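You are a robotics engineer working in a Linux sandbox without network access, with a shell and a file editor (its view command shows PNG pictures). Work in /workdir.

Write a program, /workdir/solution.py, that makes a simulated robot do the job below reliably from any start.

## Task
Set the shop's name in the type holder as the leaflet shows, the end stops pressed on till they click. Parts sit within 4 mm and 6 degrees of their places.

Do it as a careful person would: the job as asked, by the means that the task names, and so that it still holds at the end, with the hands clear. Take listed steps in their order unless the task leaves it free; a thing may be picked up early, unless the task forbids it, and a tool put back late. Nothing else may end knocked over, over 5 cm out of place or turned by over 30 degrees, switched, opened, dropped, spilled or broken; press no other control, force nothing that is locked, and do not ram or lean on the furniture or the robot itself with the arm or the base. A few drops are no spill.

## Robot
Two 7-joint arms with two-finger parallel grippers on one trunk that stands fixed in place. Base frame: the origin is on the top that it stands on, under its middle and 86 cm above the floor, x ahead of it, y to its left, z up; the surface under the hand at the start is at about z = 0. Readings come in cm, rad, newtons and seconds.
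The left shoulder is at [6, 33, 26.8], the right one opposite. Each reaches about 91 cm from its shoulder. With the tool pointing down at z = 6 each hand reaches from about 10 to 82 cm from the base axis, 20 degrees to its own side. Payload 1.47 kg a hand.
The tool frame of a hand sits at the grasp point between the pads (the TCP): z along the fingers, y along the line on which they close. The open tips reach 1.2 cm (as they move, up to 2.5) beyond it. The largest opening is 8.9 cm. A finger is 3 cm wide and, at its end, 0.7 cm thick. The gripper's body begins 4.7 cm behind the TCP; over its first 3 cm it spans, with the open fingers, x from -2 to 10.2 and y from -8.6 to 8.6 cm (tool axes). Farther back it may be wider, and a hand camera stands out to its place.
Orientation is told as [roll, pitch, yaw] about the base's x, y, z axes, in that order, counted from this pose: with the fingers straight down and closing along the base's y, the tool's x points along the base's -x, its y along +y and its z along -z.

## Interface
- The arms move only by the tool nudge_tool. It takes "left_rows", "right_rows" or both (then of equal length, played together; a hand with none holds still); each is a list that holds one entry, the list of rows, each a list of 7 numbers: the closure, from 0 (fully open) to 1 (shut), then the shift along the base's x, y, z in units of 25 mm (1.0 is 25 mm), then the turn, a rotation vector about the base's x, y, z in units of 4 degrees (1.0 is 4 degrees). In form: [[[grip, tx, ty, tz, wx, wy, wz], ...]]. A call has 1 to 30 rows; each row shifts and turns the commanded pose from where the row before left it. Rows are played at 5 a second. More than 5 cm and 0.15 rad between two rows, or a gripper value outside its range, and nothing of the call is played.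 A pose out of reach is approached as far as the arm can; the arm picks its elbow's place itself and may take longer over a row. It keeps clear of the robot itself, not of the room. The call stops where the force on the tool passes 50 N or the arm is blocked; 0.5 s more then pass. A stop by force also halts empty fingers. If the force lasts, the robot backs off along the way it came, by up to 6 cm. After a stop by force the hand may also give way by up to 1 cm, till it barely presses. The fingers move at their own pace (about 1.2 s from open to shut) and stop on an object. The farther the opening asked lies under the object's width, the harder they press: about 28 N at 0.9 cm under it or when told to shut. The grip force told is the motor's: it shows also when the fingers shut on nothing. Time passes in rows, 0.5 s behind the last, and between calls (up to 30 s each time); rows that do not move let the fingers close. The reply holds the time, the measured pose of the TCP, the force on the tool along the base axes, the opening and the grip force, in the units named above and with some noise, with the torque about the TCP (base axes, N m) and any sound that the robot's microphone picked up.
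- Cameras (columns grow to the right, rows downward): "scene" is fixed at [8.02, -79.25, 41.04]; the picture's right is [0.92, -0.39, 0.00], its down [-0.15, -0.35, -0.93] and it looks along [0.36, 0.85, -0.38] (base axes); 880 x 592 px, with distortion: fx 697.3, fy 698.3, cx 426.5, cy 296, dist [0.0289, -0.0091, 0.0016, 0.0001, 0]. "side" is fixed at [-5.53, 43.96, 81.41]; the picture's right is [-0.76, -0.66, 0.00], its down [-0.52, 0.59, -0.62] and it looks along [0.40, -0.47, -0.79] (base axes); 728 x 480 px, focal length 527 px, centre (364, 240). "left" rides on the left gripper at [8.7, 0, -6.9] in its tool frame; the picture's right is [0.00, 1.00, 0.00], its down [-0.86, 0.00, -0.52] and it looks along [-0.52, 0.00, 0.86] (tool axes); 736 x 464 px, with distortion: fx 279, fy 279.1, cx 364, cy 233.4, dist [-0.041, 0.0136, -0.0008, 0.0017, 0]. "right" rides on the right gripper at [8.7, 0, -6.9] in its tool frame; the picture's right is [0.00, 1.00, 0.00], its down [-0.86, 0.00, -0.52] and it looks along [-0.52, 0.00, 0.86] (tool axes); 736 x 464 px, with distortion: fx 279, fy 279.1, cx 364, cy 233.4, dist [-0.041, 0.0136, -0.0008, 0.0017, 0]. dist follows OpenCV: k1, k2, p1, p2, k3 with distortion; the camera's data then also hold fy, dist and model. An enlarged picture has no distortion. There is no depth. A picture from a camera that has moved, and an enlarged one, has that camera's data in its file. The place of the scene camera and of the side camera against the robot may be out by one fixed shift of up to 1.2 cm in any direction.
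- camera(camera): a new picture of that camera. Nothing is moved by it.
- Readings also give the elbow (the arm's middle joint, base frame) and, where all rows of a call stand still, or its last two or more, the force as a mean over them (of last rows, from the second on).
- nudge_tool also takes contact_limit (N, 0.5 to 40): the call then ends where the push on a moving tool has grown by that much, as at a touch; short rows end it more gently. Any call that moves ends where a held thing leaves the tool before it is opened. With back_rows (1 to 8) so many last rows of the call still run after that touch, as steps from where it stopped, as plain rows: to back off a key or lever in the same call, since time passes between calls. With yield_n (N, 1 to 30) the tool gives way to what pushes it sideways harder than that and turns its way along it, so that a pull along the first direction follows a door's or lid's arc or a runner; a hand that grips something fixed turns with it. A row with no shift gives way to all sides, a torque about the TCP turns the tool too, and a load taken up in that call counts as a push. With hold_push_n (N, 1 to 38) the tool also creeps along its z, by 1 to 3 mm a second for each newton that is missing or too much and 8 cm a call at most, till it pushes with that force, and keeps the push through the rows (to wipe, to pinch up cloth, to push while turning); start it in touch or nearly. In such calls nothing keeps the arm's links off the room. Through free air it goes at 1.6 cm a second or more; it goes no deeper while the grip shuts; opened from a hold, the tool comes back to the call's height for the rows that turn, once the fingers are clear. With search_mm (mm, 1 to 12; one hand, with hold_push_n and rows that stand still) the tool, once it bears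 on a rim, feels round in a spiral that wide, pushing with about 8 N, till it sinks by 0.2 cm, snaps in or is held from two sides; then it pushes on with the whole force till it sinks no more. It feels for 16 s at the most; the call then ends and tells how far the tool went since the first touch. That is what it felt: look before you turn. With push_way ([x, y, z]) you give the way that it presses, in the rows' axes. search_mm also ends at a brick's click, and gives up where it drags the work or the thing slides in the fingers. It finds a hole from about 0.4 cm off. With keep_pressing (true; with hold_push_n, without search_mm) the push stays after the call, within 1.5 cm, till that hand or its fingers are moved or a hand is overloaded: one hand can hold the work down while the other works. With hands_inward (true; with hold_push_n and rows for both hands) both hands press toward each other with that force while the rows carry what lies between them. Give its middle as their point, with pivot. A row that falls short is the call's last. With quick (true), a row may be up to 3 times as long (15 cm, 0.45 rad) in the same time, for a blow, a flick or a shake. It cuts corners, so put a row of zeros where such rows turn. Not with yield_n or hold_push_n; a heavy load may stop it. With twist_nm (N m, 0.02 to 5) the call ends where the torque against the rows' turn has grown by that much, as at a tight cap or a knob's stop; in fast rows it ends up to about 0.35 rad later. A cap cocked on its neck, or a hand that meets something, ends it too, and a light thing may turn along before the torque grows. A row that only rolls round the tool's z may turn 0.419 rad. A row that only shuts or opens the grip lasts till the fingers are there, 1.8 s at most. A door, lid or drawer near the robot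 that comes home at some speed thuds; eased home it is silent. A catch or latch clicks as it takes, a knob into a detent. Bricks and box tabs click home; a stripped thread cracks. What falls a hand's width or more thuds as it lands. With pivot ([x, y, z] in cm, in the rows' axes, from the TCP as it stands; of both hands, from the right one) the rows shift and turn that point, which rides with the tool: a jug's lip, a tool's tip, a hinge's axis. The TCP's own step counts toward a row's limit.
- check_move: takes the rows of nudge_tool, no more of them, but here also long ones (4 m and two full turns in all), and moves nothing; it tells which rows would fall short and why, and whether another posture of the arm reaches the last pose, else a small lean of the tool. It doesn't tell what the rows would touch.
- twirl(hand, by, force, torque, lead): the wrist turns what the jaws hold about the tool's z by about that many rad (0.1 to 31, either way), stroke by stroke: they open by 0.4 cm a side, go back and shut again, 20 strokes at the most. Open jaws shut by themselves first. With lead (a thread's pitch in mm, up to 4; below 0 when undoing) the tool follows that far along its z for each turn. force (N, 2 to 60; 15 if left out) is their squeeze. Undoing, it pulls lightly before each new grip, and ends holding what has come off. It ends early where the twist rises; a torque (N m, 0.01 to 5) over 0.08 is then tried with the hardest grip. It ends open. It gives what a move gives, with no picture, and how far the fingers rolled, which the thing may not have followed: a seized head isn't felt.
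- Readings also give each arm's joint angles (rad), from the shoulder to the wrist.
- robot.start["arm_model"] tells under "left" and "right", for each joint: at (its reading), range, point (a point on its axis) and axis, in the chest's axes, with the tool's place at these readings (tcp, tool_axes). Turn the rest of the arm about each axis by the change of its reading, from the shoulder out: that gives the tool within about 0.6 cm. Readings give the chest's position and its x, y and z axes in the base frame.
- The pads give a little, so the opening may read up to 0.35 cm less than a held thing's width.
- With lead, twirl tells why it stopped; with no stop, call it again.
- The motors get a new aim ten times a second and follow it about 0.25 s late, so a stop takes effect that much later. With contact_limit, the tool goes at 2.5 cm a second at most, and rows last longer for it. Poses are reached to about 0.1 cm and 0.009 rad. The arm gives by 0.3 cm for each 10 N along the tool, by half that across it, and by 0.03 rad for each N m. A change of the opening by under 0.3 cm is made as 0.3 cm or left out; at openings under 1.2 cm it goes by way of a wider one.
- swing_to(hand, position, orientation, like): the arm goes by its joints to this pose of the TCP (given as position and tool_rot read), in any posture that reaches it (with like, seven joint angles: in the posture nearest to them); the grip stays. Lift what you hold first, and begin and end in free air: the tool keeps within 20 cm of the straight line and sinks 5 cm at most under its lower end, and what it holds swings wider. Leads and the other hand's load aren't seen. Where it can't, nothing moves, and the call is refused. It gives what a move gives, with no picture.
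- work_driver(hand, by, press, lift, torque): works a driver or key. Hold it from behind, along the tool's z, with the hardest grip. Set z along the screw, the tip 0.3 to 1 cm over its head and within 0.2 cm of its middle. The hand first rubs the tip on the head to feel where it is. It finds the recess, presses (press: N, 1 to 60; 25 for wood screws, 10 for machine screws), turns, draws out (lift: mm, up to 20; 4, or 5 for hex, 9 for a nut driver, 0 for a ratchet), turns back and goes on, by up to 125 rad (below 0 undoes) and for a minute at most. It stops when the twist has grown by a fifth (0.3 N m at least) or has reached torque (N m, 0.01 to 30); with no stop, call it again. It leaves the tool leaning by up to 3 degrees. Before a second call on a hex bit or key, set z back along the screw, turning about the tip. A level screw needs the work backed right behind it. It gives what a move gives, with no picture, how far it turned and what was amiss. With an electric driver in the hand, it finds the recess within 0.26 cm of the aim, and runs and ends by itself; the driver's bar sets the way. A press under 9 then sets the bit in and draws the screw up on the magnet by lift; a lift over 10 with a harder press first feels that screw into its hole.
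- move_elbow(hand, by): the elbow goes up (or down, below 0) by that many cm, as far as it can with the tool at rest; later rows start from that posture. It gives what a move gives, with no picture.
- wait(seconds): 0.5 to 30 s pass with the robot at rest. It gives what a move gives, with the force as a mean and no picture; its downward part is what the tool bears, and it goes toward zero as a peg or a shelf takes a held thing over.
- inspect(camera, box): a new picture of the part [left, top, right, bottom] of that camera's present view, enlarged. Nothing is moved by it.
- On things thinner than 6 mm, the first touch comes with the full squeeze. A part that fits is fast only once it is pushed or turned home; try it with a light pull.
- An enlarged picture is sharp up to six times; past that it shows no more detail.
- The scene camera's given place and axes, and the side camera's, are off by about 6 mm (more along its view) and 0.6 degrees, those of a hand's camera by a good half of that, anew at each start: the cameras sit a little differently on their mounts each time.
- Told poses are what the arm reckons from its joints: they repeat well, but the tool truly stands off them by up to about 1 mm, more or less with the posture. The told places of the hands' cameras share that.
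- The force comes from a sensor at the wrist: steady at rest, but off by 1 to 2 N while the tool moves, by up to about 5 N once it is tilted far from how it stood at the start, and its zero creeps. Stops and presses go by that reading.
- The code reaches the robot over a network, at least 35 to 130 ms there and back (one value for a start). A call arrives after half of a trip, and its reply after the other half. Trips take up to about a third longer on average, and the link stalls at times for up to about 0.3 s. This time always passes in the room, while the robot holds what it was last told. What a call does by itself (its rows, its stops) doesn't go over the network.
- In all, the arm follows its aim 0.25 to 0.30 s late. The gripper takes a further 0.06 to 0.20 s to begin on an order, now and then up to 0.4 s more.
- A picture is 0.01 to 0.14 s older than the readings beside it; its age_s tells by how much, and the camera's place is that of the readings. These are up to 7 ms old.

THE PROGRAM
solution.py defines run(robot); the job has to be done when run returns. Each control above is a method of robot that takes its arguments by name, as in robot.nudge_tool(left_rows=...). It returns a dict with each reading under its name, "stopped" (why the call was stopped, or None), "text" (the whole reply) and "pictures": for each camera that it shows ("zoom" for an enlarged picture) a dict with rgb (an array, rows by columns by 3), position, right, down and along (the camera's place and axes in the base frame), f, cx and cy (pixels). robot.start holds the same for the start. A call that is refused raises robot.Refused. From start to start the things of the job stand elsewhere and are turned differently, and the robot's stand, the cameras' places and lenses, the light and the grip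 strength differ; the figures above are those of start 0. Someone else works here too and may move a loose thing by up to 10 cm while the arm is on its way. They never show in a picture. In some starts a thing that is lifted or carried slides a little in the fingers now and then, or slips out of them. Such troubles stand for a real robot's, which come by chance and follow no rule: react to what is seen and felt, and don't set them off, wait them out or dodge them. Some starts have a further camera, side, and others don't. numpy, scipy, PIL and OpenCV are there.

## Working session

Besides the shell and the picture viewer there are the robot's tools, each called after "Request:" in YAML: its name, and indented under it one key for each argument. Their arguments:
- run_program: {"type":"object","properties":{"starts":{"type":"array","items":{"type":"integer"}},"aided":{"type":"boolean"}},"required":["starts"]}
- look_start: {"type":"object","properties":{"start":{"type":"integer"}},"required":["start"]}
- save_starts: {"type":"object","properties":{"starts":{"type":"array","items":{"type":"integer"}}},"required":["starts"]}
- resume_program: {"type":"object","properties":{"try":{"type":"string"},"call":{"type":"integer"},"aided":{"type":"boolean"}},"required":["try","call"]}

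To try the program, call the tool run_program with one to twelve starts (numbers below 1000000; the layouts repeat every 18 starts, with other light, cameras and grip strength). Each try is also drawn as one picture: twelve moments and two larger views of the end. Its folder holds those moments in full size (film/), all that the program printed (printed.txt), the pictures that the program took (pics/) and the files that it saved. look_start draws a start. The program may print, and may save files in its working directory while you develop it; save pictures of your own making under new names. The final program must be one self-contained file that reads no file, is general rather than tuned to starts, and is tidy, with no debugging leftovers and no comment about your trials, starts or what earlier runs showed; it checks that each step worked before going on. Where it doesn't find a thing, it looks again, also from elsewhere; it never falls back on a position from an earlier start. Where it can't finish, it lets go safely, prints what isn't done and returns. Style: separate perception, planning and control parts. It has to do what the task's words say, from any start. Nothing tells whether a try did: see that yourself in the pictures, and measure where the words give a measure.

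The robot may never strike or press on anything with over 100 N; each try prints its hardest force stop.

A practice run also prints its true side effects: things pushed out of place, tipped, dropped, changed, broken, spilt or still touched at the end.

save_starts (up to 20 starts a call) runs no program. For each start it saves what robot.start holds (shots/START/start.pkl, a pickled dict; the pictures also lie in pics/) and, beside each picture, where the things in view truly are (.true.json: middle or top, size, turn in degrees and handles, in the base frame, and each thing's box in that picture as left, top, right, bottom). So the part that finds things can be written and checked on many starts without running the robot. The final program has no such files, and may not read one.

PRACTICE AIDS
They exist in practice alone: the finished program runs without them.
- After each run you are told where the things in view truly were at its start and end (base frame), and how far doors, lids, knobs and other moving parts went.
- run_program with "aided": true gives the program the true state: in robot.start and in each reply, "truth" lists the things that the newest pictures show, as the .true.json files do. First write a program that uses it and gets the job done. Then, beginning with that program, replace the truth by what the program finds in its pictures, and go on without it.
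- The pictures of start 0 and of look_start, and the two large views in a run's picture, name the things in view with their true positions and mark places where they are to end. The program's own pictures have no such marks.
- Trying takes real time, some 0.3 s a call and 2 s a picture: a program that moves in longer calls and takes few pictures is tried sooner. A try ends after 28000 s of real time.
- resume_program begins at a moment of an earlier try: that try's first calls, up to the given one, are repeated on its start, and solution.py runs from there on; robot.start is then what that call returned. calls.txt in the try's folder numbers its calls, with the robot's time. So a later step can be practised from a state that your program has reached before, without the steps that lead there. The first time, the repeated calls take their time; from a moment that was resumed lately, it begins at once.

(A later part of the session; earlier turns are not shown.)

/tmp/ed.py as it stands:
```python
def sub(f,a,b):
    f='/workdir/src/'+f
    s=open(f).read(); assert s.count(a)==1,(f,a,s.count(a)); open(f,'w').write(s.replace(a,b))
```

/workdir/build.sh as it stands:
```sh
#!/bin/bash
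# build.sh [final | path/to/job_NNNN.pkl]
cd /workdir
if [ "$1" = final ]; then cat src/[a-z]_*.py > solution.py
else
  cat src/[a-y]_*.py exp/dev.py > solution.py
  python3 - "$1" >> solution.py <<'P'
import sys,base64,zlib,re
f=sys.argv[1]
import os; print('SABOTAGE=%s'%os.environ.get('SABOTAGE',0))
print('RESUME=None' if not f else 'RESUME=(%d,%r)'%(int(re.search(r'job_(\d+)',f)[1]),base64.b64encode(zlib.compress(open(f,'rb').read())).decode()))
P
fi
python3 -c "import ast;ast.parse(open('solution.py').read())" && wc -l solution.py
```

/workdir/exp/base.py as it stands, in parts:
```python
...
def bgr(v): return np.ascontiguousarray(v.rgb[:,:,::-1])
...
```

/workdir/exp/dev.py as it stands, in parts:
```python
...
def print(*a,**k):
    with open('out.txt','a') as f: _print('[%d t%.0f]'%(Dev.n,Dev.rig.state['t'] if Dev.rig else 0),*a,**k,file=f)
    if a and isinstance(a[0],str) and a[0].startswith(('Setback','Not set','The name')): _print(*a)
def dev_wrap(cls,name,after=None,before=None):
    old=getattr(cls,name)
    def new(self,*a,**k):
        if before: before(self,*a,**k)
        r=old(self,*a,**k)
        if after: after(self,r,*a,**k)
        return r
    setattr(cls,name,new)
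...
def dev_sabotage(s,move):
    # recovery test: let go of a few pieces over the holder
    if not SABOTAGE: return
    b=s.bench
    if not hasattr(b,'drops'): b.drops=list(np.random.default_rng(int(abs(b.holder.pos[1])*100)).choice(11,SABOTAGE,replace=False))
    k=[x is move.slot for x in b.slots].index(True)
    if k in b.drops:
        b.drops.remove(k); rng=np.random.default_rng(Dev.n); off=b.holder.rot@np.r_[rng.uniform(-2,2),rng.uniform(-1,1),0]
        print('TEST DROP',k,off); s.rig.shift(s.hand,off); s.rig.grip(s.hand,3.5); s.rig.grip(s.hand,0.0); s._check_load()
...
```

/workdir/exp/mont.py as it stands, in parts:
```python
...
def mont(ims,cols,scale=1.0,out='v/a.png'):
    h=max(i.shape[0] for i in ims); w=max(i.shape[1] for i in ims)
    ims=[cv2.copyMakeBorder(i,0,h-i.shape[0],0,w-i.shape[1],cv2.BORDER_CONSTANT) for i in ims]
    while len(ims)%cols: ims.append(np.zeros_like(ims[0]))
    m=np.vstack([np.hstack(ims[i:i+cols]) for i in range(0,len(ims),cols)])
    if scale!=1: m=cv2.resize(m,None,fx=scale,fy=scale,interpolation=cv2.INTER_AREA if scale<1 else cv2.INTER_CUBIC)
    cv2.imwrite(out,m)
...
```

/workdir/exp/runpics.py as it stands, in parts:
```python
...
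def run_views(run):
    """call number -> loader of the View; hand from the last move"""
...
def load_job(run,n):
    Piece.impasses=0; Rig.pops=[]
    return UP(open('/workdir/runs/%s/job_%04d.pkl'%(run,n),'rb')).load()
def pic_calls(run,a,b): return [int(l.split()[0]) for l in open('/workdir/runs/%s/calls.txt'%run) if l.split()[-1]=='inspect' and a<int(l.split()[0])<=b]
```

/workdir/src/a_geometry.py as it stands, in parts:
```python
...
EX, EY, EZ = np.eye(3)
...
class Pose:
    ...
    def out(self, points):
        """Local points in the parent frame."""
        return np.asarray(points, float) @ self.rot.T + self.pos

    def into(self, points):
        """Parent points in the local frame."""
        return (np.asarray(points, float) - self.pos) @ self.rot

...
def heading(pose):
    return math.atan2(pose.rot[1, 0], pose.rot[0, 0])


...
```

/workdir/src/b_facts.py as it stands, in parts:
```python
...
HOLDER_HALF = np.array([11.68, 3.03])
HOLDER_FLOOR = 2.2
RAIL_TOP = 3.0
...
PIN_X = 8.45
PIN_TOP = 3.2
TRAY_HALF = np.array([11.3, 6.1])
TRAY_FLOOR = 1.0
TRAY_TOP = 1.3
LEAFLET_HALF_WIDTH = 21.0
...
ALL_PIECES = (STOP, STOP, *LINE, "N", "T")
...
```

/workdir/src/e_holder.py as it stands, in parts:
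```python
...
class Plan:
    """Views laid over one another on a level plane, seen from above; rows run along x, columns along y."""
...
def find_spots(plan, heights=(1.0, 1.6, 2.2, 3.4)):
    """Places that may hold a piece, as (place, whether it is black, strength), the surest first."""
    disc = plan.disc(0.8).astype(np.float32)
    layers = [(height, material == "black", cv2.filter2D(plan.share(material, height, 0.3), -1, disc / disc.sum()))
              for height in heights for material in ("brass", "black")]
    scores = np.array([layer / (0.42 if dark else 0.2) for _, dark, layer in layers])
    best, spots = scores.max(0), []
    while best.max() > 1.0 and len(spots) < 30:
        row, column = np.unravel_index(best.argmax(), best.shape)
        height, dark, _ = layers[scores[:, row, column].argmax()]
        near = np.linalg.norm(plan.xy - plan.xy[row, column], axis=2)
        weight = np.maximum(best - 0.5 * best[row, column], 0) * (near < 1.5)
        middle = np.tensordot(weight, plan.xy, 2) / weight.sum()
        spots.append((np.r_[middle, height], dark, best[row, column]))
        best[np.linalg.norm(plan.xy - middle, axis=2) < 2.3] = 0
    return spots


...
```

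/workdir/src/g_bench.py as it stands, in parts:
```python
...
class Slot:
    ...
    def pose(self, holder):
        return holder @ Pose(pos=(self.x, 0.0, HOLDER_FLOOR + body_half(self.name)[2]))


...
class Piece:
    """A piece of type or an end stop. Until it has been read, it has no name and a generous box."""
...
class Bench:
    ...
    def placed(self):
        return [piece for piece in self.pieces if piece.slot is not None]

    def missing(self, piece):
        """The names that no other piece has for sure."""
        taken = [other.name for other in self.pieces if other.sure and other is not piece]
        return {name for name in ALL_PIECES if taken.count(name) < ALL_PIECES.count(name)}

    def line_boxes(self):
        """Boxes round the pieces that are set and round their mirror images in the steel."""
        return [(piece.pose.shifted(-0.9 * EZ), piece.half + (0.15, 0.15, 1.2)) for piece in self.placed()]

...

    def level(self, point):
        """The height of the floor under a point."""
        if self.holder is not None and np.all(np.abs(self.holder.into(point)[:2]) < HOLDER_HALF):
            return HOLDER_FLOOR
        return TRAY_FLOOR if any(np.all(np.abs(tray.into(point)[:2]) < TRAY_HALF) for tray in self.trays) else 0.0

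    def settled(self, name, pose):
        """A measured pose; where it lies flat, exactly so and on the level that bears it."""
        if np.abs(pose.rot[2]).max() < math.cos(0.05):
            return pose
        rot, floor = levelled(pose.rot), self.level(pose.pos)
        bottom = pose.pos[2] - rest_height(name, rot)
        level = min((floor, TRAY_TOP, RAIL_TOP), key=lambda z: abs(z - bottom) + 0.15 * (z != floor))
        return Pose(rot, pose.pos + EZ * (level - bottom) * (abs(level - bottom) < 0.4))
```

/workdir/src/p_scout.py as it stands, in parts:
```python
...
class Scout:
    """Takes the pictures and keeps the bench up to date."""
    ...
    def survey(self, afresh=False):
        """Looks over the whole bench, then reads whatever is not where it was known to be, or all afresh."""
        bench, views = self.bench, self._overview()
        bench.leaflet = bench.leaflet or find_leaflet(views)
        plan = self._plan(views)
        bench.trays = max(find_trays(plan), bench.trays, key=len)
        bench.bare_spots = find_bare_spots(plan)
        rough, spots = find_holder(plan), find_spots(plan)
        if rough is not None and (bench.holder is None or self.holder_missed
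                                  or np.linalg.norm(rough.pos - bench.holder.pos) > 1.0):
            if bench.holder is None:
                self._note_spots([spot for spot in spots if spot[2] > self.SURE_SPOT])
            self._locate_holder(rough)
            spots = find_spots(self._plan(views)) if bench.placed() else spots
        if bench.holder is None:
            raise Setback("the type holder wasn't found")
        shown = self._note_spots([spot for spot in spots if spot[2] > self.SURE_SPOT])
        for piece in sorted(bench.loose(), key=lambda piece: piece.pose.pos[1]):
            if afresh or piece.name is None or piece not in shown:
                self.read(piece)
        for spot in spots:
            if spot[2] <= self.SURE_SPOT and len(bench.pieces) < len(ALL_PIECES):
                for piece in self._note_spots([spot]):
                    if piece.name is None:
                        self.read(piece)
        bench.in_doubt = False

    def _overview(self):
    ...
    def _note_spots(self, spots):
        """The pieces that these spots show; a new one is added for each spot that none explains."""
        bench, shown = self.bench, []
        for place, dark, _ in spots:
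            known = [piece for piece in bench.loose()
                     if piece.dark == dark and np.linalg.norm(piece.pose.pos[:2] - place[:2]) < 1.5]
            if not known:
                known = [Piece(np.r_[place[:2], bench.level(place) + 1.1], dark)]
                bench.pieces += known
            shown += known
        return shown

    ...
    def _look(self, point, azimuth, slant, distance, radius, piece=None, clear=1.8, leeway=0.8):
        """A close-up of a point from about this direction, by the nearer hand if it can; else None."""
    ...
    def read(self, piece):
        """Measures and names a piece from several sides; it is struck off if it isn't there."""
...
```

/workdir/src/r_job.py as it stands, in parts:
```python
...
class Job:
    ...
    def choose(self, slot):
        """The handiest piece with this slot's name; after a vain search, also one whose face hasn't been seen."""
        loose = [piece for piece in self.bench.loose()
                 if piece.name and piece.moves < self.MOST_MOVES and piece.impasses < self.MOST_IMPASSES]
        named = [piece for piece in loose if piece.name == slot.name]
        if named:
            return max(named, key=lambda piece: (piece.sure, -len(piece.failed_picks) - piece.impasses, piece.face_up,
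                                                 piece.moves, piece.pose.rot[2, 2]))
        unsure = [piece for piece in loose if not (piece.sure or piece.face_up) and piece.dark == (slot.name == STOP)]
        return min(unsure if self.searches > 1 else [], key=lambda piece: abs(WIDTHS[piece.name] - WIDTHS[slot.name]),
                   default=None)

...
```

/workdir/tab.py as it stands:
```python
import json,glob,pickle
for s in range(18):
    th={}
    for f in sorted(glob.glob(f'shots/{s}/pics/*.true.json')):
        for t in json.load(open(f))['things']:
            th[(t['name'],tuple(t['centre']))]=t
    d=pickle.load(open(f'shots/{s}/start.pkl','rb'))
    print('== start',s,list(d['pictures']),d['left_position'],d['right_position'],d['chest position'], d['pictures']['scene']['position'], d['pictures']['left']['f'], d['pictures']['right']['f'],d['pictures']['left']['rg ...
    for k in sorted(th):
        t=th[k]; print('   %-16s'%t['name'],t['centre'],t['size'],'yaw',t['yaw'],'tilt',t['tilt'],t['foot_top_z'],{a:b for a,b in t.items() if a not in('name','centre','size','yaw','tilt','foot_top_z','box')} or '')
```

View /workdir/v/a.png

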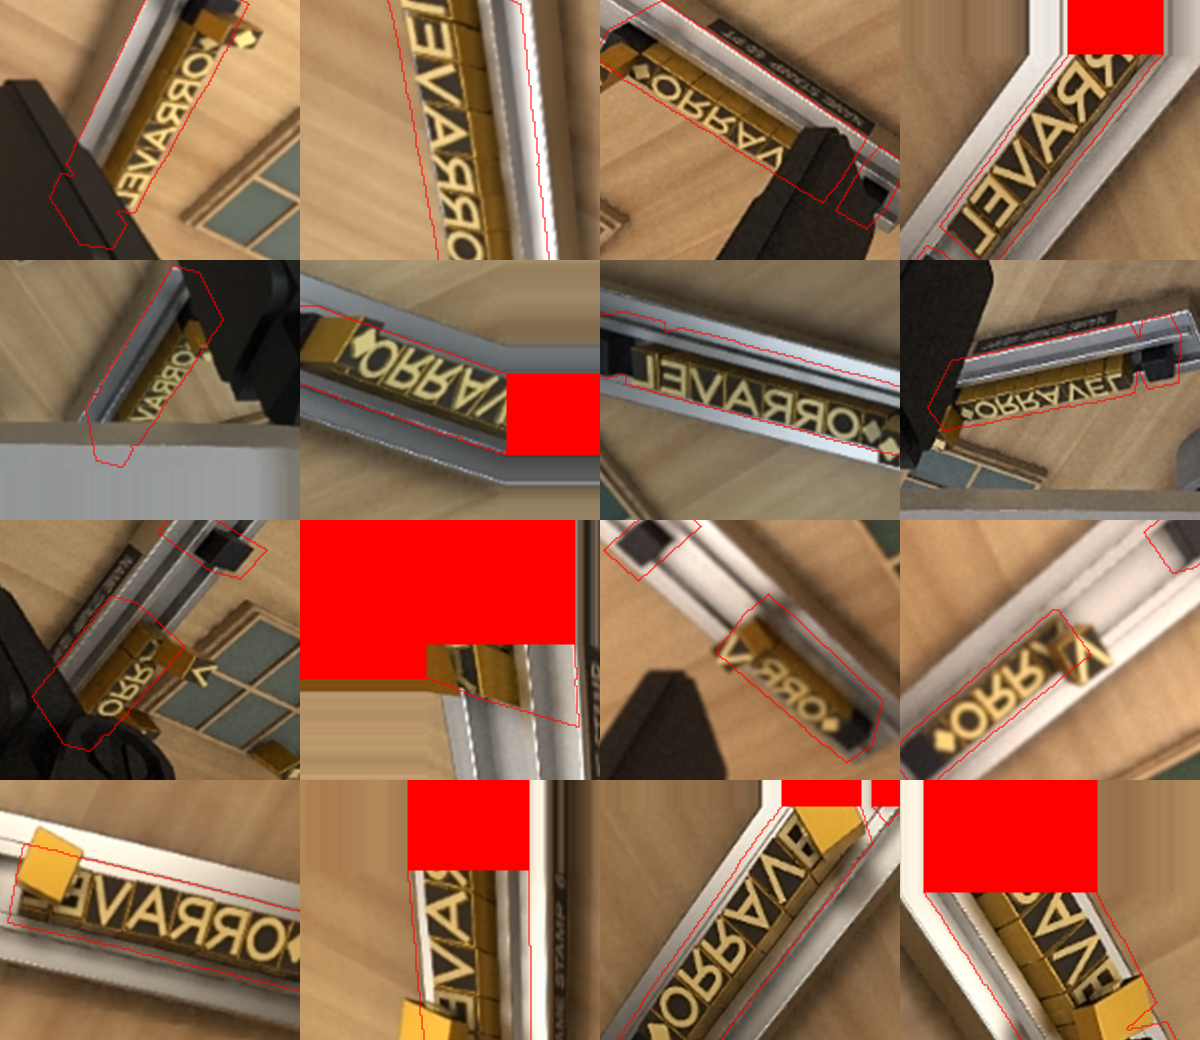

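```bash
cd /workdir && grep -h "READ False" runs/02[12]_start*/out.txt | sed -E 's/.*READ False (\S+( stop)?) \S+ +\[([^]]*)\].*/\1 \3/' | awk '{n=NF; printf "%s %d %d\n",$1,$(n-2),$(n-1)}' | sort | uniq -c | sort -k3,3n -k4,4n | awk '{printf "%s:%s(%s,%s) ",$1,$2,$3,$4}'; echo; python3 tab.py 2>/dev/null | head -5 | cut -c1-300
```

```text
9:None(0,61) 2:None(3,54) 2:None(3,55) 1:None(3,58) 1:None(3,60) 4:None(3,61) 1:None(4,56) 4:None(4,57) 1:None(5,58) 4:None(5,59) 1:None(5,60) 1:None(5,61) 1:None(6,60) 1:None(7,59) 2:None(7,60) 2:None(12,-39) 2:None(12,-38) 2:None(13,-40) 1:None(14,-42) 1:None(14,-41) 1:R(14,-39) 1:None(15,-37) 1:None(16,9) 1:None(17,-28) 2:None(17,-23) 1:None(17,22) 1:None(17,23) 1:None(17,29) 5:None(17,35) 1:None(18,-38) 2:None(18,18) 1:None(18,25) 1:None(18,27) 1:None(19,-37) 1:None(19,-36) 1:None(19,-2) 3:None(19,36) 1:None(21,-38) 1:None(21,-25) 2:None(21,25) 2:None(21,31) 2:None(21,33) 2:None(22,-36) 1:None(22,-24) 1:None(22,31) 1:None(23,-23) 1:None(23,15) 1:None(23,34) 1:None(24,-37) 1:None(24,-12) 1:None(24,22) 1:None(25,-17) 1:None(25,-6) 1:None(25,23) 1:None(26,-35) 1:None(26,-17) 1:None(26,-7) 1:None(26,25) 1:None(27,21) 1:None(27,26) 1:None(27,28) 1:None(28,-40) 2:None(28,-26) 2:None(28,0) 1:None(29,-31) 5:None(29,-30) 2:None(30,-32) 1:None(30,37) 3:None(30,61) 1:None(31,42) 3:None(31,61) 5:None(32,-22) 1:None(32,-14) 1:None(32,27) 2:None(32,28) 1:None(32,29) 1:None(32,41) 2:None(32,61) 1:end(33,26) 1:end(33,31) 4:None(33,61) 2:None(34,61) 1:None(35,-21) 1:None(35,37) 1:None(35,38) 2:None(35,61) 1:None(36,-42) 2:None(36,-32) 2:None(36,-25) 2:None(36,27) 4:None(36,61) 1:None(37,-55) 5:None(37,61) 1:None(38,-57) 1:None(38,61) 3:None(39,61) 2:None(40,24) 5:None(40,61) 2:None(41,-11) 4:None(41,61) 1:None(42,-28) 1:None(42,-9) 1:None(42,61)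 1:None(43,46) 5:None(43,61) 1:None(44,37) 3:None(44,46) 1:None(44,61) 1:None(45,20) 1:None(45,48) 3:None(45,61) 4:None(46,61) 2:None(47,61) 1:None(48,61) 6:None(49,61) 2:None(50,61) 8:None(52,61) 
== start 0 ['scene', 'right', 'left', 'side'] [46.17, 26.78, 25.61] [42.77, -17.69, 25.14] [-0.0, 0.01, 26.8] [  8.02 -79.25  41.04] 279.0 279.0 (464, 736, 3)
   diamond type     [36.6, 32.0, 1.2] [1.2, 2.1, 2.3] yaw -170.0 tilt 0 [0.0, 2.3] 
   diamond type     [37.4, -28.4, 1.5] [1.2, 2.1, 2.3] yaw 128.0 tilt 28 [0.0, 3.0] 
   end stop         [27.1, 33.6, 2.0] [2.0, 2.1, 2.0] yaw -50.0 tilt 0 [1.0, 3.0] 
   end stop         [34.5, -23.1, 1.4] [2.0, 2.1, 2.0] yaw -74.0 tilt 27 [0.0, 2.7] 
```

```bash
cd /workdir && for r in runs/02[12]_start*; do echo -n "$r: "; grep "READ False None" $r/out.txt | grep -cE " 6[01]\.[0-9]+ "; done 2>/dev/null | grep -v ": 0"; cat > exp/t_false.py <<'E'
exec(open('/workdir/exp/runpics.py').read())
ims=[]
for run in sys.argv[1:]:
    get,L,err=run_views(run)
    ns=[int(l[1:].split()[0]) for l in L if 'READ False None' in l and re.search(r' 6[01]\.\d+ ',l)]
    for n in ns[:8:3]:
        c=pic_calls(run,n-4,n)
        if c: ims.append(cv2.resize(bgr(get(c[-1])),None,fx=.35,fy=.35))
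mont(ims,5)
E
python3 exp/t_false.py $(for r in runs/02[12]_start*; do grep "READ False None" $r/out.txt | grep -qE " 6[01]\.[0-9]+ " && basename $r; done)
```

```text
runs/021_start11: 3
runs/021_start13: 9
runs/021_start16: 1
runs/021_start17: 7
runs/022_start18: 2
runs/022_start19: 4
runs/022_start20: 37
runs/022_start21: 15
runs/022_start28: 12
```

View /workdir/v/a.png

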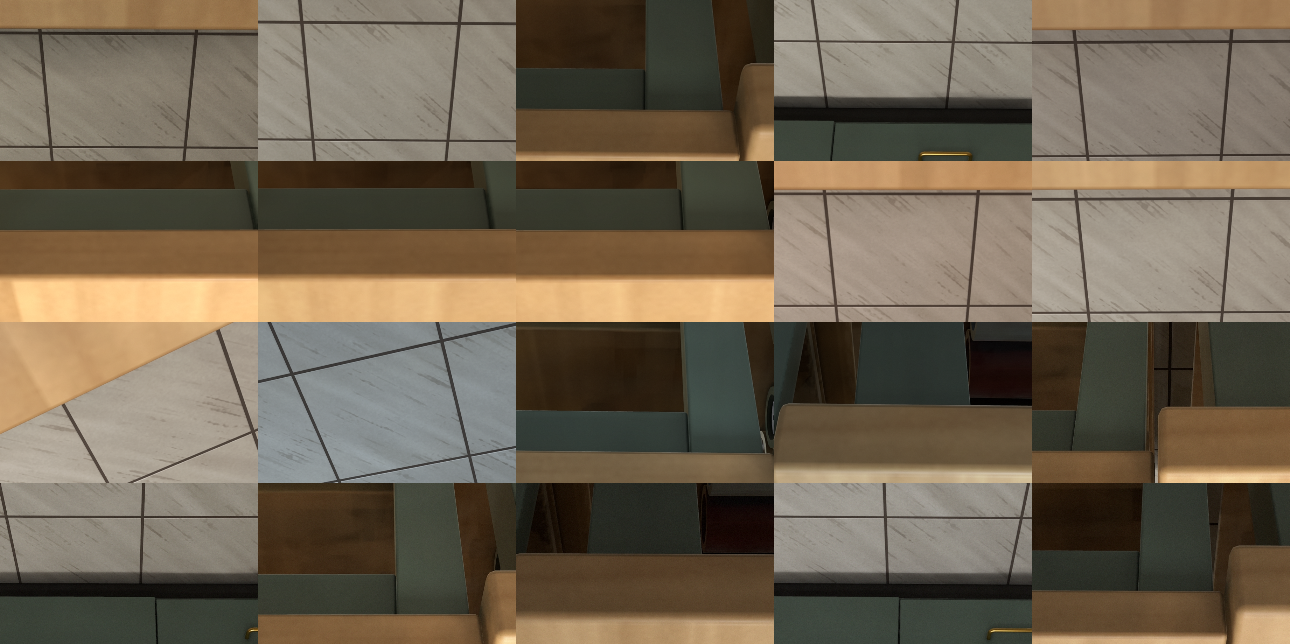

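```bash
cd /workdir && cat > exp/t_false2.py <<'E'
exec(open('/workdir/exp/runpics.py').read())
for d in sorted(glob.glob('runs/02[12]_start*')+glob.glob('runs/018*')):
    run=d[5:]; n=int(sorted(glob.glob(d+'/job_*.pkl'))[0][-8:-4]); job=load_job(run,n); b=job.bench
    L=open(d+'/out.txt').read().split('\n')
    P=[np.array(re.search(r'\[([^]]*)\] yaw',l)[1].split(),float) for l in L if 'READ False None' in l]
    dist=lambda p:np.linalg.norm(b.bare_spots-p[:2],axis=1).min()
    print(run,'bare y %.0f..%.0f x %.0f..%.0f'%(b.bare_spots[:,1].min(),b.bare_spots[:,1].max(),b.bare_spots[:,0].min(),b.bare_spots[:,0].max()),'true max %.1f'%max(dist(p.pose.pos) for p in b.pieces),'false',sorted({int(dist(p)) for p in P if abs(p[1])>50}))
E
python3 exp/t_false2.py
```

```text
018_start2 bare y -58..52 x 4..50 true max 6.7 false []
018_start3 bare y -58..52 x 4..50 true max 6.1 false [8, 9]
018_start4 bare y -58..58 x 4..50 true max 6.7 false []
018_start5 bare y -58..52 x 4..50 true max 8.8 false []
018_start6 bare y -56..56 x 4..50 true max 6.7 false []
018_start7 bare y -58..42 x 4..50 true max 6.6 false []
021_start10 bare y -58..52 x 4..50 true max 5.5 false []
021_start11 bare y -56..56 x 4..50 true max 8.1 false [10]
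021_start12 bare y -58..48 x 4..50 true max 6.6 false []
021_start13 bare y -58..52 x 4..50 true max 7.2 false [9]
021_start14 bare y -56..56 x 4..50 true max 7.2 false []
021_start15 bare y -56..56 x 4..50 true max 8.1 false []
021_start16 bare y -56..56 x 4..50 true max 6.6 false [10]
021_start17 bare y -56..56 x 4..50 true max 9.1 false [0, 1, 5]
021_start8 bare y -52..58 x 4..50 true max 8.5 false []
021_start9 bare y -52..58 x 4..50 true max 5.8 false []
022_start18 bare y -56..56 x 4..50 true max 6.7 false [9]
022_start19 bare y -56..56 x 4..50 true max 6.0 false [6, 10]
022_start20 bare y -58..52 x 4..50 true max 7.1 false [2, 3, 5, 6, 7, 8, 9, 10]
022_start21 bare y -58..52 x 4..50 true max 6.3 false [4, 5, 7, 9]
022_start26 bare y -52..58 x 4..50 true max 8.4 false []
022_start28 bare y -58..54 x 4..50 true max 5.5 false [7, 8, 9]
```

```bash
cd /workdir && cat > /tmp/e1.py <<'E'
exec(open('/tmp/ed.py').read())
sub('e_holder.py','''        spots.append((np.r_[middle, height], dark, best[row, column]))
''','''        if np.all((middle > plan.xy[0, 0] + 2.5) & (middle < plan.xy[-1, -1] - 2.5)):
            spots.append((np.r_[middle, height], dark, best[row, column]))
''')
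sub('b_facts.py','''PIN_TOP = 3.2
''','''PIN_TOP = 3.2
STOP_TOP = 4.2
LINE_TOP = 4.5
''')
sub('g_bench.py','''    def level(self, point):
        """The height of the floor under a point."""
        if self.holder is not None and np.all(np.abs(self.holder.into(point)[:2]) < HOLDER_HALF):
            return HOLDER_FLOOR
''','''    def over_holder(self, point):
        return self.holder is not None and np.all(np.abs(self.holder.into(point)[:2]) < HOLDER_HALF)

    def level(self, point):
        """The height of the floor under a point."""
        if self.over_holder(point):
            return HOLDER_FLOOR
''')
sub('g_bench.py','''        level = min((floor, TRAY_TOP, RAIL_TOP), key=lambda z: abs(z - bottom) + 0.15 * (z != floor))
''','''        level = min((floor, TRAY_TOP, RAIL_TOP, STOP_TOP, LINE_TOP), key=lambda z: abs(z - bottom) + 0.15 * (z != floor))
''')
sub('p_scout.py','''        for spot in spots:
            if spot[2] <= self.SURE_SPOT and len(bench.pieces) < len(ALL_PIECES):
                for piece in self._note_spots([spot]):
                    if piece.name is None:
                        self.read(piece)
        bench.in_doubt = False
''','''        if bench.placed() and not bench.complete():
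            self._follow_up(self._spots_on_holder())
        self._follow_up([spot for spot in spots if spot[2] <= self.SURE_SPOT])
        bench.in_doubt = False

    def _follow_up(self, spots):
        """Reads these doubtful spots, as long as a piece is missing."""
        for spot in spots:
            for piece in [] if self.bench.complete() else self._note_spots([spot]):
                if piece.name is None:
                    self.read(piece)

    def _spots_on_holder(self):
        """Spots on the line or close beside it, which hide in it from above; they are looked for from low down."""
        bench, middle = self.bench, self.bench.holder.pos + LINE_TOP * EZ
        views = [self._look(middle + 2 * EZ, heading(bench.holder) + side * math.pi, 0.95, 24, 9.5, clear=1.0, leeway=0.5)
                 for side in (0.5, -0.5)]
        if not any(views):
            return []
        plan = Plan(list(filter(None, views)), *(middle[:2, None].round() + (-16, 16)), None, bench.line_boxes())
        return [spot for spot in find_spots(plan, (4.0, 6.0)) if bench.over_holder(spot[0])]
''')
sub('p_scout.py','''                known = [Piece(np.r_[place[:2], bench.level(place) + 1.1], dark)]
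''','''                known = [Piece(place if place[2] > RAIL_TOP + 0.5 else np.r_[place[:2], bench.level(place) + 1.1], dark)]
''')
sub('g_bench.py','''    def missing(self, piece):''','''    def complete(self):
        return len(self.pieces) >= len(ALL_PIECES)

    def missing(self, piece):''')
sub('r_job.py','''        """The handiest piece with this slot's name; after a vain search, also one whose face hasn't been seen."""
''','''        """A piece that lies on the holder, or else the handiest with this slot's name.

        After a vain search, one whose face hasn't been seen will do.
        """
''')
sub('r_job.py','''        named = [piece for piece in loose if piece.name == slot.name]
''','''        named = ([piece for piece in loose if self.bench.over_holder(piece.pose.pos)]
                 or [piece for piece in loose if piece.name == slot.name])
''')
E
python3 /tmp/e1.py; grep -n "def read" -A22 src/p_scout.py | head -5
```

```text
143:    def read(self, piece):
144-        """Measures and names a piece from several sides; it is struck off if it isn't there."""
145-        bench, sights, reading, misses = self.bench, [], None, 0
146-        place, slant = piece.pose.pos, 0.85 if piece.dark else 0.72
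147-        count, first = 4 if piece.dark else 3, math.pi + 0.7 * piece.readings
```

```bash
cd /workdir && cat > /tmp/e1.py <<'E'
exec(open('/tmp/ed.py').read())
sub('p_scout.py','''        count, first = 4 if piece.dark else 3, math.pi + 0.7 * piece.readings
''','''        count, first = 4 if piece.dark else 3, math.pi + 0.7 * piece.readings
        if place[2] > LINE_TOP and bench.over_holder(place):
            count, first, slant = 4, heading(bench.holder) + math.pi / 4, 0.95
''')
E
python3 /tmp/e1.py; sed -i 's/rng.uniform(-2,2),rng.uniform(-1,1),0\]/rng.uniform(-1,2.5),rng.uniform(-1,1),0]/' exp/dev.py
cat >> exp/dev.py <<'E'
dev_wrap(Scout,'_spots_on_holder',lambda s,r:print('ON HOLDER',[(np.round(s.bench.holder.into(p),1).tolist(),d,round(float(x),2)) for p,d,x in r]))
E
SABOTAGE=3 ./build.sh
```

```text
2522 solution.py
```

Request:
run_program:
  starts: [18,19,20,21,26,28]
  aided: true

```text
start 18: the program ran to its end; ended at 1367 s after 749 calls; force stops 0; side effects: none; picture: runs/023_start18/film.png
truly, at the start (base frame, cm): type holder middle [28.7, -2.6, 1.7], turned -48.0 degrees; diamond type middle [36.6, 32.0, 1.2], turned -170.0 degrees; letter l type middle [24.4, -35.2, 1.2], turned -145.0 degrees; letter e type middle [21.7, 27.9, 0.8], turned -129.0 degrees; letter v type middle [31.3, 21.9, 2.3], turned -18.0 degrees; letter a type middle [31.6, -35.4, 2.3], turned 30.0 degrees; letter r type middle [21.5, 16.4, 1.1], turned 95.0 degrees; letter r type middle [31.2, -16.2, 0.9], turned -139.0 degrees; letter o type middle [21.0, 34.0, 1.0], turned -49.0 degrees; diamond type middle [37.4, -28.4, 1.5], turned 128.0 degrees; end stop middle [27.1, 33.6, 2.0], turned -50.0 degrees; end stop middle [34.5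, -23.1, 1.4], turned -74.0 degrees; leaflet middle [62.3, -6.1, 13.3], turned -83.0 degrees; letter t type middle [32.7, 27.5, 2.2], turned -86.0 degrees; letter n type middle [32.4, -29.1, 2.2], turned -61.0 degrees; type tray middle [30.0, 24.6, 0.7], turned -87.0 degrees
truly, at the end (base frame, cm): type holder middle [28.7, -2.6, 1.7], turned -48.0 degrees; diamond type middle [33.2, -7.7, 3.4], turned -48.0 degrees; letter l type middle [25.1, 1.4, 3.4], turned -48.0 degrees; letter e type middle [26.1, 0.2, 3.4], turned -48.0 degrees; letter v type middle [27.3, -1.1, 3.4], turned -48.0 degrees; letter a type middle [28.6, -2.5, 3.4], turned -48.0 degrees; letter r type middle [29.8, -3.9, 3.4], turned -48.0 degrees; letter r type middle [31.0, -5.2, 3.4], turned -48.0 degrees; letter o type middle [32.2, -6.5, 3.4], turned -48.0 degrees; diamond type middle [24.1, 2.5, 3.4], turned 132.0 degrees; end stop middle [34.3, -8.9, 3.2], turned -48.0 degrees; end stop middle [23.1, 3.7, 3.2], turned -48.0 degrees; letter n type middle [32.4, -29.1, 2.2], turned -61.0 degrees; letter t type middle [32.7, 27.5, 2.2], turned -86.0 degrees; type board middle [28.6, -28.2, 0.7], turned -61.0 degrees; type tray middle [30.0, 24.6, 0.7], turned -87.0 degrees
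Setback: the O slipped out.
Setback: the V slipped out.
Setback: the diamond slipped out.
The name is set and both end stops have clicked.

start 19: the program ran to its end; ended at 1696 s after 877 calls; force stops 0; side effects: none; picture: runs/023_start19/film.png
truly, at the start (base frame, cm): type holder middle [30.3, -2.5, 1.7], turned 20.0 degrees; diamond type middle [37.5, 40.0, 1.1], turned 114.0 degrees; letter l type middle [22.7, -18.8, 1.2], turned -100.0 degrees; letter e type middle [27.8, 35.3, 2.2], turned -120.0 degrees; letter v type middle [24.0, 25.2, 1.5], turned 72.0 degrees; letter a type middle [32.8, -11.9, 1.0], turned -120.0 degrees; letter r type middle [21.7, 34.0, 0.9], turned 49.0 degrees; letter r type middle [21.5, -22.1, 0.9], turned 130.0 degrees; letter o type middle [27.9, 30.0, 2.2], turned -78.0 degrees; diamond type middle [29.4, -38.9, 1.2], turned -2.0 degrees; end stop middle [35.9, 19.5, 2.0], turned -101.0 degrees; end stop middle [33.3, -18.9, 2.0], turned -84.0 degrees; leaflet middle [63.3, -7.4, 13.3], turned -91.0 degrees; letter t type middle [33.4, 31.1, 2.2], turned -78.0 degrees; type tray middle [31.2, 27.9, 0.7], turned -78.0 degrees; letter n type middle [32.8, -28.9, 2.2], turned -90.0 degrees
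truly, at the end (base frame, cm): type holder middle [30.3, -2.5, 1.7], turned 19.0 degrees; diamond type middle [36.8, -0.2, 3.4], turned 20.0 degrees; letter l type middle [25.3, -4.2, 3.4], turned 19.0 degrees; letter e type middle [26.7, -3.8, 3.4], turned 19.0 degrees; letter v type middle [28.3, -3.1, 3.4], turned 19.0 degrees; letter a type middle [30.2, -2.6, 3.4], turned 19.0 degrees; letter r type middle [33.5, -1.3, 3.4], turned 19.0 degrees; letter r type middle [31.9, -1.9, 3.4], turned 19.0 degrees; letter o type middle [35.2, -0.7, 3.4], turned -161.0 degrees; diamond type middle [23.9, -4.8, 3.4], turned -160.0 degrees; end stop middle [22.3, -5.3, 3.2], turned -160.0 degrees; end stop middle [38.3, 0.3, 3.2], turned 20.0 degrees; letter t type middle [33.4, 31.1, 2.2], turned -78.0 degrees; letter n type middle [32.8, -28.9, 2.2], turned -90.0 degrees; type tray middle [31.2, 27.9, 0.7], turned -78.0 degrees; type board middle [30.0, -26.2, 0.7], turned -90.0 degrees
Setback: the diamond slipped out.
Setback: the R slipped out.
Setback: the V slipped out.
The name is set and both end stops have clicked.

start 20: the program ran to its end; ended at 1892 s after 999 calls; force stops 0; side effects: none; picture: runs/023_start20/film.png
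truly, at the start (base frame, cm): type holder middle [18.8, -5.1, 1.7], turned 46.0 degrees; diamond type middle [12.7, 23.5, 1.2], turned -180.0 degrees; letter l type middle [11.1, -41.7, 0.7], turned 10.0 degrees; letter e type middle [17.7, 13.3, 2.2], turned 1.0 degrees; letter v type middle [21.9, 13.9, 2.2], turned 38.0 degrees; letter a type middle [28.7, -29.2, 1.1], turned 82.0 degrees; letter r type middle [21.4, 30.1, 2.2], turned -165.0 degrees; letter r type middle [14.5, -37.3, 2.4], turned 139.0 degrees; letter o type middle [14.7, 7.2, 1.1], turned -2.0 degrees; diamond type middle [26.8, -37.9, 1.2], turned 13.0 degrees; end stop middle [28.2, 18.7, 1.0], turned -100.0 degrees; end stop middle [12.8, -22.8, 1.0], turned 173.0 degrees; leaflet middle [53.2, 7.6, 13.3], turned -89.0 degrees; letter t type middle [22.8, 23.9, 2.2], turned -90.0 degrees; letter n type middle [22.7, -32.9, 2.2], turned -95.0 degrees; type tray middle [20.0, 21.2, 0.7], turned -90.0 degrees
truly, at the end (base frame, cm): type holder middle [18.8, -5.1, 1.7], turned 46.0 degrees; diamond type middle [23.6, -0.2, 3.4], turned 46.0 degrees; letter l type middle [15.1, -8.9, 3.4], turned 46.0 degrees; letter e type middle [16.2, -7.8, 3.4], turned 46.0 degrees; letter v type middle [17.3, -6.6, 3.4], turned 46.0 degrees; letter a type middle [18.7, -5.2, 3.4], turned 46.0 degrees; letter r type middle [21.2, -2.6, 3.4], turned 46.0 degrees; letter r type middle [20.0, -3.9, 3.4], turned 46.0 degrees; letter o type middle [22.5, -1.3, 3.4], turned -134.0 degrees; diamond type middle [14.1, -9.9, 3.4], turned 45.0 degrees; end stop middle [12.9, -11.1, 3.2], turned 46.0 degrees; end stop middle [24.7, 1.0, 3.2], turned 47.0 degrees; letter n type middle [22.7, -32.9, 2.2],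 turned -95.0 degrees; type board middle [20.2, -30.0, 0.7], turned -95.0 degrees; letter t type middle [22.8, 23.9, 2.2], turned -90.0 degrees; type tray middle [20.0, 21.2, 0.7], turned -90.0 degrees
Setback: the O slipped out.
Setback: the R slipped out.
Setback: the R slipped out.
Setback: the R slipped out on the way.
Setback: the A slipped out on the way.
Setback: the E slipped out.
Setback: the L slipped out.
The name is set and both end stops have clicked.

start 21: the program ran to its end; ended at 1747 s after 903 calls; force stops 0; side effects: none; picture: runs/023_start21/film.png
truly, at the start (base frame, cm): type holder middle [27.6, -11.2, 1.7], turned -170.0 degrees; diamond type middle [32.3, 10.7, 1.2], turned -147.0 degrees; letter l type middle [20.2, -20.7, 1.2], turned -166.0 degrees; letter e type middle [27.5, 12.4, 2.2], turned -135.0 degrees; letter v type middle [17.0, 25.3, 0.9], turned -62.0 degrees; letter a type middle [19.3, -39.8, 1.0], turned 31.0 degrees; letter r type middle [19.9, 13.3, 2.4], turned -23.0 degrees; letter r type middle [27.2, -38.1, 2.4], turned 49.0 degrees; letter o type middle [17.4, 32.2, 1.5], turned 108.0 degrees; diamond type middle [23.4, -32.6, 2.3], turned 59.0 degrees; end stop middle [32.4, 30.2, 1.4], turned 84.0 degrees; end stop middle [32.0, -28.0, 2.2], turned -8.0 degrees; leaflet middle [59.6, 4.5, 13.3], turned -79.0 degrees; letter n type middle [30.5, -33.6, 2.2], turned -88.0 degrees; type board middle [27.7, -31.0, 0.7], turned -89.0 degrees; letter t type middle [27.8, 23.9, 2.2], turned -90.0 degrees
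truly, at the end (base frame, cm): type holder middle [27.6, -11.2, 1.7], turned -170.0 degrees; diamond type middle [20.9, -12.4, 3.4], turned -170.0 degrees; letter l type middle [32.8, -10.2, 3.4], turned -169.0 degrees; letter e type middle [31.3, -10.5, 3.4], turned -169.0 degrees; letter v type middle [29.7, -10.8, 3.4], turned -170.0 degrees; letter a type middle [27.7, -11.1, 3.4], turned -170.0 degrees; letter r type middle [25.9, -11.5, 3.4], turned -170.0 degrees; letter r type middle [24.2, -11.8, 3.4], turned -170.0 degrees; letter o type middle [22.4, -12.1, 3.4], turned 10.0 degrees; diamond type middle [34.2, -10.0, 3.4], turned 10.0 degrees; end stop middle [19.3, -12.7, 3.2], turned 10.0 degrees; end stop middle [35.9, -9.7, 3.2], turned 10.0 degrees; letter n type middle [30.5, -33.6, 2.2], turned -89.0 degrees; type board middle [27.7, -31.0, 0.7], turned -89.0 degrees; letter t type middle [27.8, 23.9, 2.2], turned -90.0 degrees; type tray middle [25.0, 21.2, 0.7], turned -90.0 degrees
Setback: the end stop slipped out.
Setback: the end stop slipped out.
Setback: the O slipped out on the way.
Setback: the L slipped out.
Setback: the L slipped out.
The name is set and both end stops have clicked.

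start 26: the program ran to its end; ended at 1493 s after 773 calls; force stops 0; side effects: none; picture: runs/023_start26/film.png
truly, at the start (base frame, cm): type holder middle [22.5, 0.7, 1.7], turned -163.0 degrees; diamond type middle [17.0, 37.8, 1.1], turned -101.0 degrees; letter l type middle [29.4, -14.0, 2.2], turned -176.0 degrees; letter e type middle [18.1, 20.5, 0.8], turned -123.0 degrees; letter v type middle [24.3, 20.6, 2.3], turned 138.0 degrees; letter a type middle [25.7, -19.4, 2.4], turned 40.0 degrees; letter r type middle [30.0, 25.4, 2.3], turned 21.0 degrees; letter r type middle [16.8, -26.0, 0.9], turned -158.0 degrees; letter o type middle [20.8, 30.0, 2.3], turned -88.0 degrees; diamond type middle [19.2, -10.0, 1.5], turned -19.0 degrees; end stop middle [33.7, 31.7, 1.0], turned 121.0 degrees; end stop middle [23.9, -30.5, 2.0], turned -50.0 degrees; leaflet middle [62.4, 12.4, 13.3], turned -98.0 degrees; letter n type middle [28.2, -24.9, 2.2], turned -87.0 degrees; letter t type middle [28.3, 31.4, 2.2], turned -90.0 degrees; type board middle [25.3, -22.4, 0.7], turned -86.0 degrees
truly, at the end (base frame, cm): type holder middle [22.5, 0.7, 1.7], turned -163.0 degrees; diamond type middle [29.0, 2.7, 3.4], turned 17.0 degrees; letter l type middle [27.6, 2.2, 3.4], turned -164.0 degrees; letter e type middle [26.1, 1.8, 3.4], turned -163.0 degrees; letter v type middle [24.5, 1.3, 3.4], turned -163.0 degrees; letter a type middle [22.6, 0.7, 3.4], turned -163.0 degrees; letter r type middle [19.2, -0.3, 3.4], turned -163.0 degrees; letter r type middle [20.8, 0.2, 3.4], turned -163.0 degrees; letter o type middle [17.5, -0.8, 3.4], turned 17.0 degrees; diamond type middle [15.9, -1.3, 3.4], turned 17.0 degrees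; end stop middle [14.4, -1.8, 3.2], turned 17.0 degrees; end stop middle [30.6, 3.2, 3.2], turned 17.0 degrees; letter t type middle [28.3, 31.4, 2.2], turned -90.0 degrees; type tray middle [25.5, 28.6, 0.7], turned -90.0 degrees; letter n type middle [28.2, -24.9, 2.2], turned -87.0 degrees; type board middle [25.3, -22.4, 0.7], turned -86.0 degrees
Setback: the end stop slipped out.
Setback: the R slipped out.
Setback: the diamond slipped out.
The name is set and both end stops have clicked.

start 28: the program ran to its end; ended at 1630 s after 875 calls; force stops 0; side effects: none; picture: runs/023_start28/film.png
truly, at the start (base frame, cm): type holder middle [29.1, -4.0, 1.7], turned 30.0 degrees; diamond type middle [16.3, 19.9, 1.1], turned 63.0 degrees; letter l type middle [26.7, -38.9, 2.2], turned 140.0 degrees; letter e type middle [32.0, 26.3, 2.3], turned -82.0 degrees; letter v type middle [18.3, 27.7, 1.1], turned 83.0 degrees; letter a type middle [27.1, -20.7, 2.2], turned -126.0 degrees; letter r type middle [32.9, 16.0, 0.9], turned -129.0 degrees; letter r type middle [34.1, -24.9, 0.9], turned 25.0 degrees; letter o type middle [21.2, 12.5, 2.3], turned -135.0 degrees; diamond type middle [18.7, -27.8, 1.2], turned 16.0 degrees; end stop middle [22.0, 33.5, 1.4], turned -7.0 degrees; end stop middle [19.1, -32.8, 1.0], turned -129.0 degrees; letter n type middle [30.6, -31.0, 2.2], turned -68.0 degrees; leaflet middle [60.4, -1.4, 13.3], turned -86.0 degrees; type board middle [27.0, -29.6, 0.7], turned -68.0 degrees; letter t type middle [28.9, 22.0, 2.2], turned -109.0 degrees
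truly, at the end (base frame, cm): type holder middle [29.1, -4.0, 1.7], turned 30.0 degrees; diamond type middle [23.2, -7.3, 3.4], turned -150.0 degrees; letter l type middle [24.5, -6.5, 3.4], turned 29.0 degrees; letter e type middle [25.8, -5.8, 3.4], turned 29.0 degrees; letter v type middle [27.3, -5.0, 3.4], turned 29.0 degrees; letter a type middle [29.0, -4.1, 3.4], turned 29.0 degrees; letter r type middle [32.1, -2.3, 3.4], turned 30.0 degrees; letter r type middle [30.6, -3.1, 3.4], turned 30.0 degrees; letter o type middle [33.7, -1.4, 3.4], turned -150.0 degrees; diamond type middle [35.0, -0.6, 3.4], turned -150.0 degrees; end stop middle [36.5, 0.2, 3.2], turned -150.0 degrees; end stop middle [21.7, -8.2, 3.2], turned -150.0 degrees; letter n type middle [30.6, -31.0, 2.2], turned -68.0 degrees; type board middle [27.0, -29.6, 0.7], turned -68.0 degrees; letter t type middle [28.9, 22.0, 2.2], turned -109.0 degrees; type tray middle [25.4, 20.4, 0.7], turned -109.0 degrees
Setback: the diamond slipped out.
Setback: the fingers didn't get round the R.
Setback: the V slipped out on the way.
Setback: the V slipped out.
Setback: the diamond slipped out.
Setback: the diamond slipped out.
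The name is set and both end stops have clicked.
```

```bash
cd /workdir; for r in 18 19 20 21 26 28; do echo == $r; grep -E "TEST DROP|ON HOLDER|Setback|^\[[0-9]+ t[0-9]+\] END" runs/023_start$r/out.txt | cut -c1-150; done
```

```text
== 18
[269 t497] TEST DROP 3 [-0.02 -0.14  0.  ]
[272 t501] Setback: the O slipped out.
[464 t862] TEST DROP 7 [ 0.57 -0.74  0.  ]
[467 t866] Setback: the V slipped out.
[652 t1207] TEST DROP 10 [ 0.25 -1.65  0.  ]
[655 t1211] Setback: the diamond slipped out.
[681 t1257] ON HOLDER [([-3.5, -0.2, 6.0], False, 2.8), ([-4.0, -3.0, 4.0], False, 1.37)]
[737 t1367] END cpu 71
== 19
[204 t399] TEST DROP 2 [0.62 0.88 0.  ]
[207 t404] Setback: the diamond slipped out.
[343 t666] TEST DROP 4 [ 1.93 -0.21  0.  ]
[346 t671] Setback: the R slipped out.
[680 t1318] TEST DROP 7 [-0.59 -1.    0.  ]
[683 t1323] Setback: the V slipped out.
[871 t1696] END cpu 91
== 20
[301 t597] TEST DROP 3 [ 0.71 -0.13  0.  ]
[304 t601] Setback: the O slipped out.
[390 t760] Setback: the R slipped out.
[483 t942] TEST DROP 5 [-0.17 -0.7   0.  ]
[486 t946] Setback: the R slipped out.
[527 t1021] Setback: the R slipped out on the way.
[674 t1297] Setback: the A slipped out on the way.
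[791 t1520] TEST DROP 8 [1.82 1.28 0.  ]
[794 t1525] Setback: the E slipped out.
[919 t1756] Setback: the L slipped out.
[992 t1892] END cpu 107
== 21
[161 t295] TEST DROP 0 [-0.55 -0.55  0.  ]
[164 t299] Setback: the end stop slipped out.
[301 t582] TEST DROP 1 [-0.5   0.52  0.  ]
[304 t586] Setback: the end stop slipped out.
[425 t837] Setback: the O slipped out on the way.
[692 t1359] Setback: the L slipped out.
[719 t1404] ON HOLDER [([6.8, 1.0, 6.0], False, 1.18)]
[804 t1590] TEST DROP 9 [-1.85 -0.73  0.  ]
[807 t1594] Setback: the L slipped out.
[894 t1747] END cpu 120
== 26
[147 t285] TEST DROP 0 [-2.19 -1.26  0.  ]
[150 t289] Setback: the end stop slipped out.
[325 t635] TEST DROP 4 [-0.68  0.04  0.  ]
[328 t639] Setback: the R slipped out.
[684 t1341] TEST DROP 10 [-1.09 -0.45  0.  ]
[687 t1346] Setback: the diamond slipped out.
[765 t1492] END cpu 79
== 28
[271 t506] TEST DROP 2 [1.17 1.46 0.  ]
[274 t511] Setback: the diamond slipped out.
[372 t693] Setback: the fingers didn't get round the R.
[533 t1012] Setback: the V slipped out on the way.
[573 t1082] TEST DROP 7 [-0.83  0.58  0.  ]
[576 t1086] Setback: the V slipped out.
[599 t1120] ON HOLDER [([-6.3, -0.7, 6.0], False, 1.74)]
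[725 t1363] TEST DROP 10 [0.5  1.13 0.  ]
[728 t1367] Setback: the diamond slipped out.
[777 t1467] Setback: the diamond slipped out.
[863 t1630] END cpu 88
```

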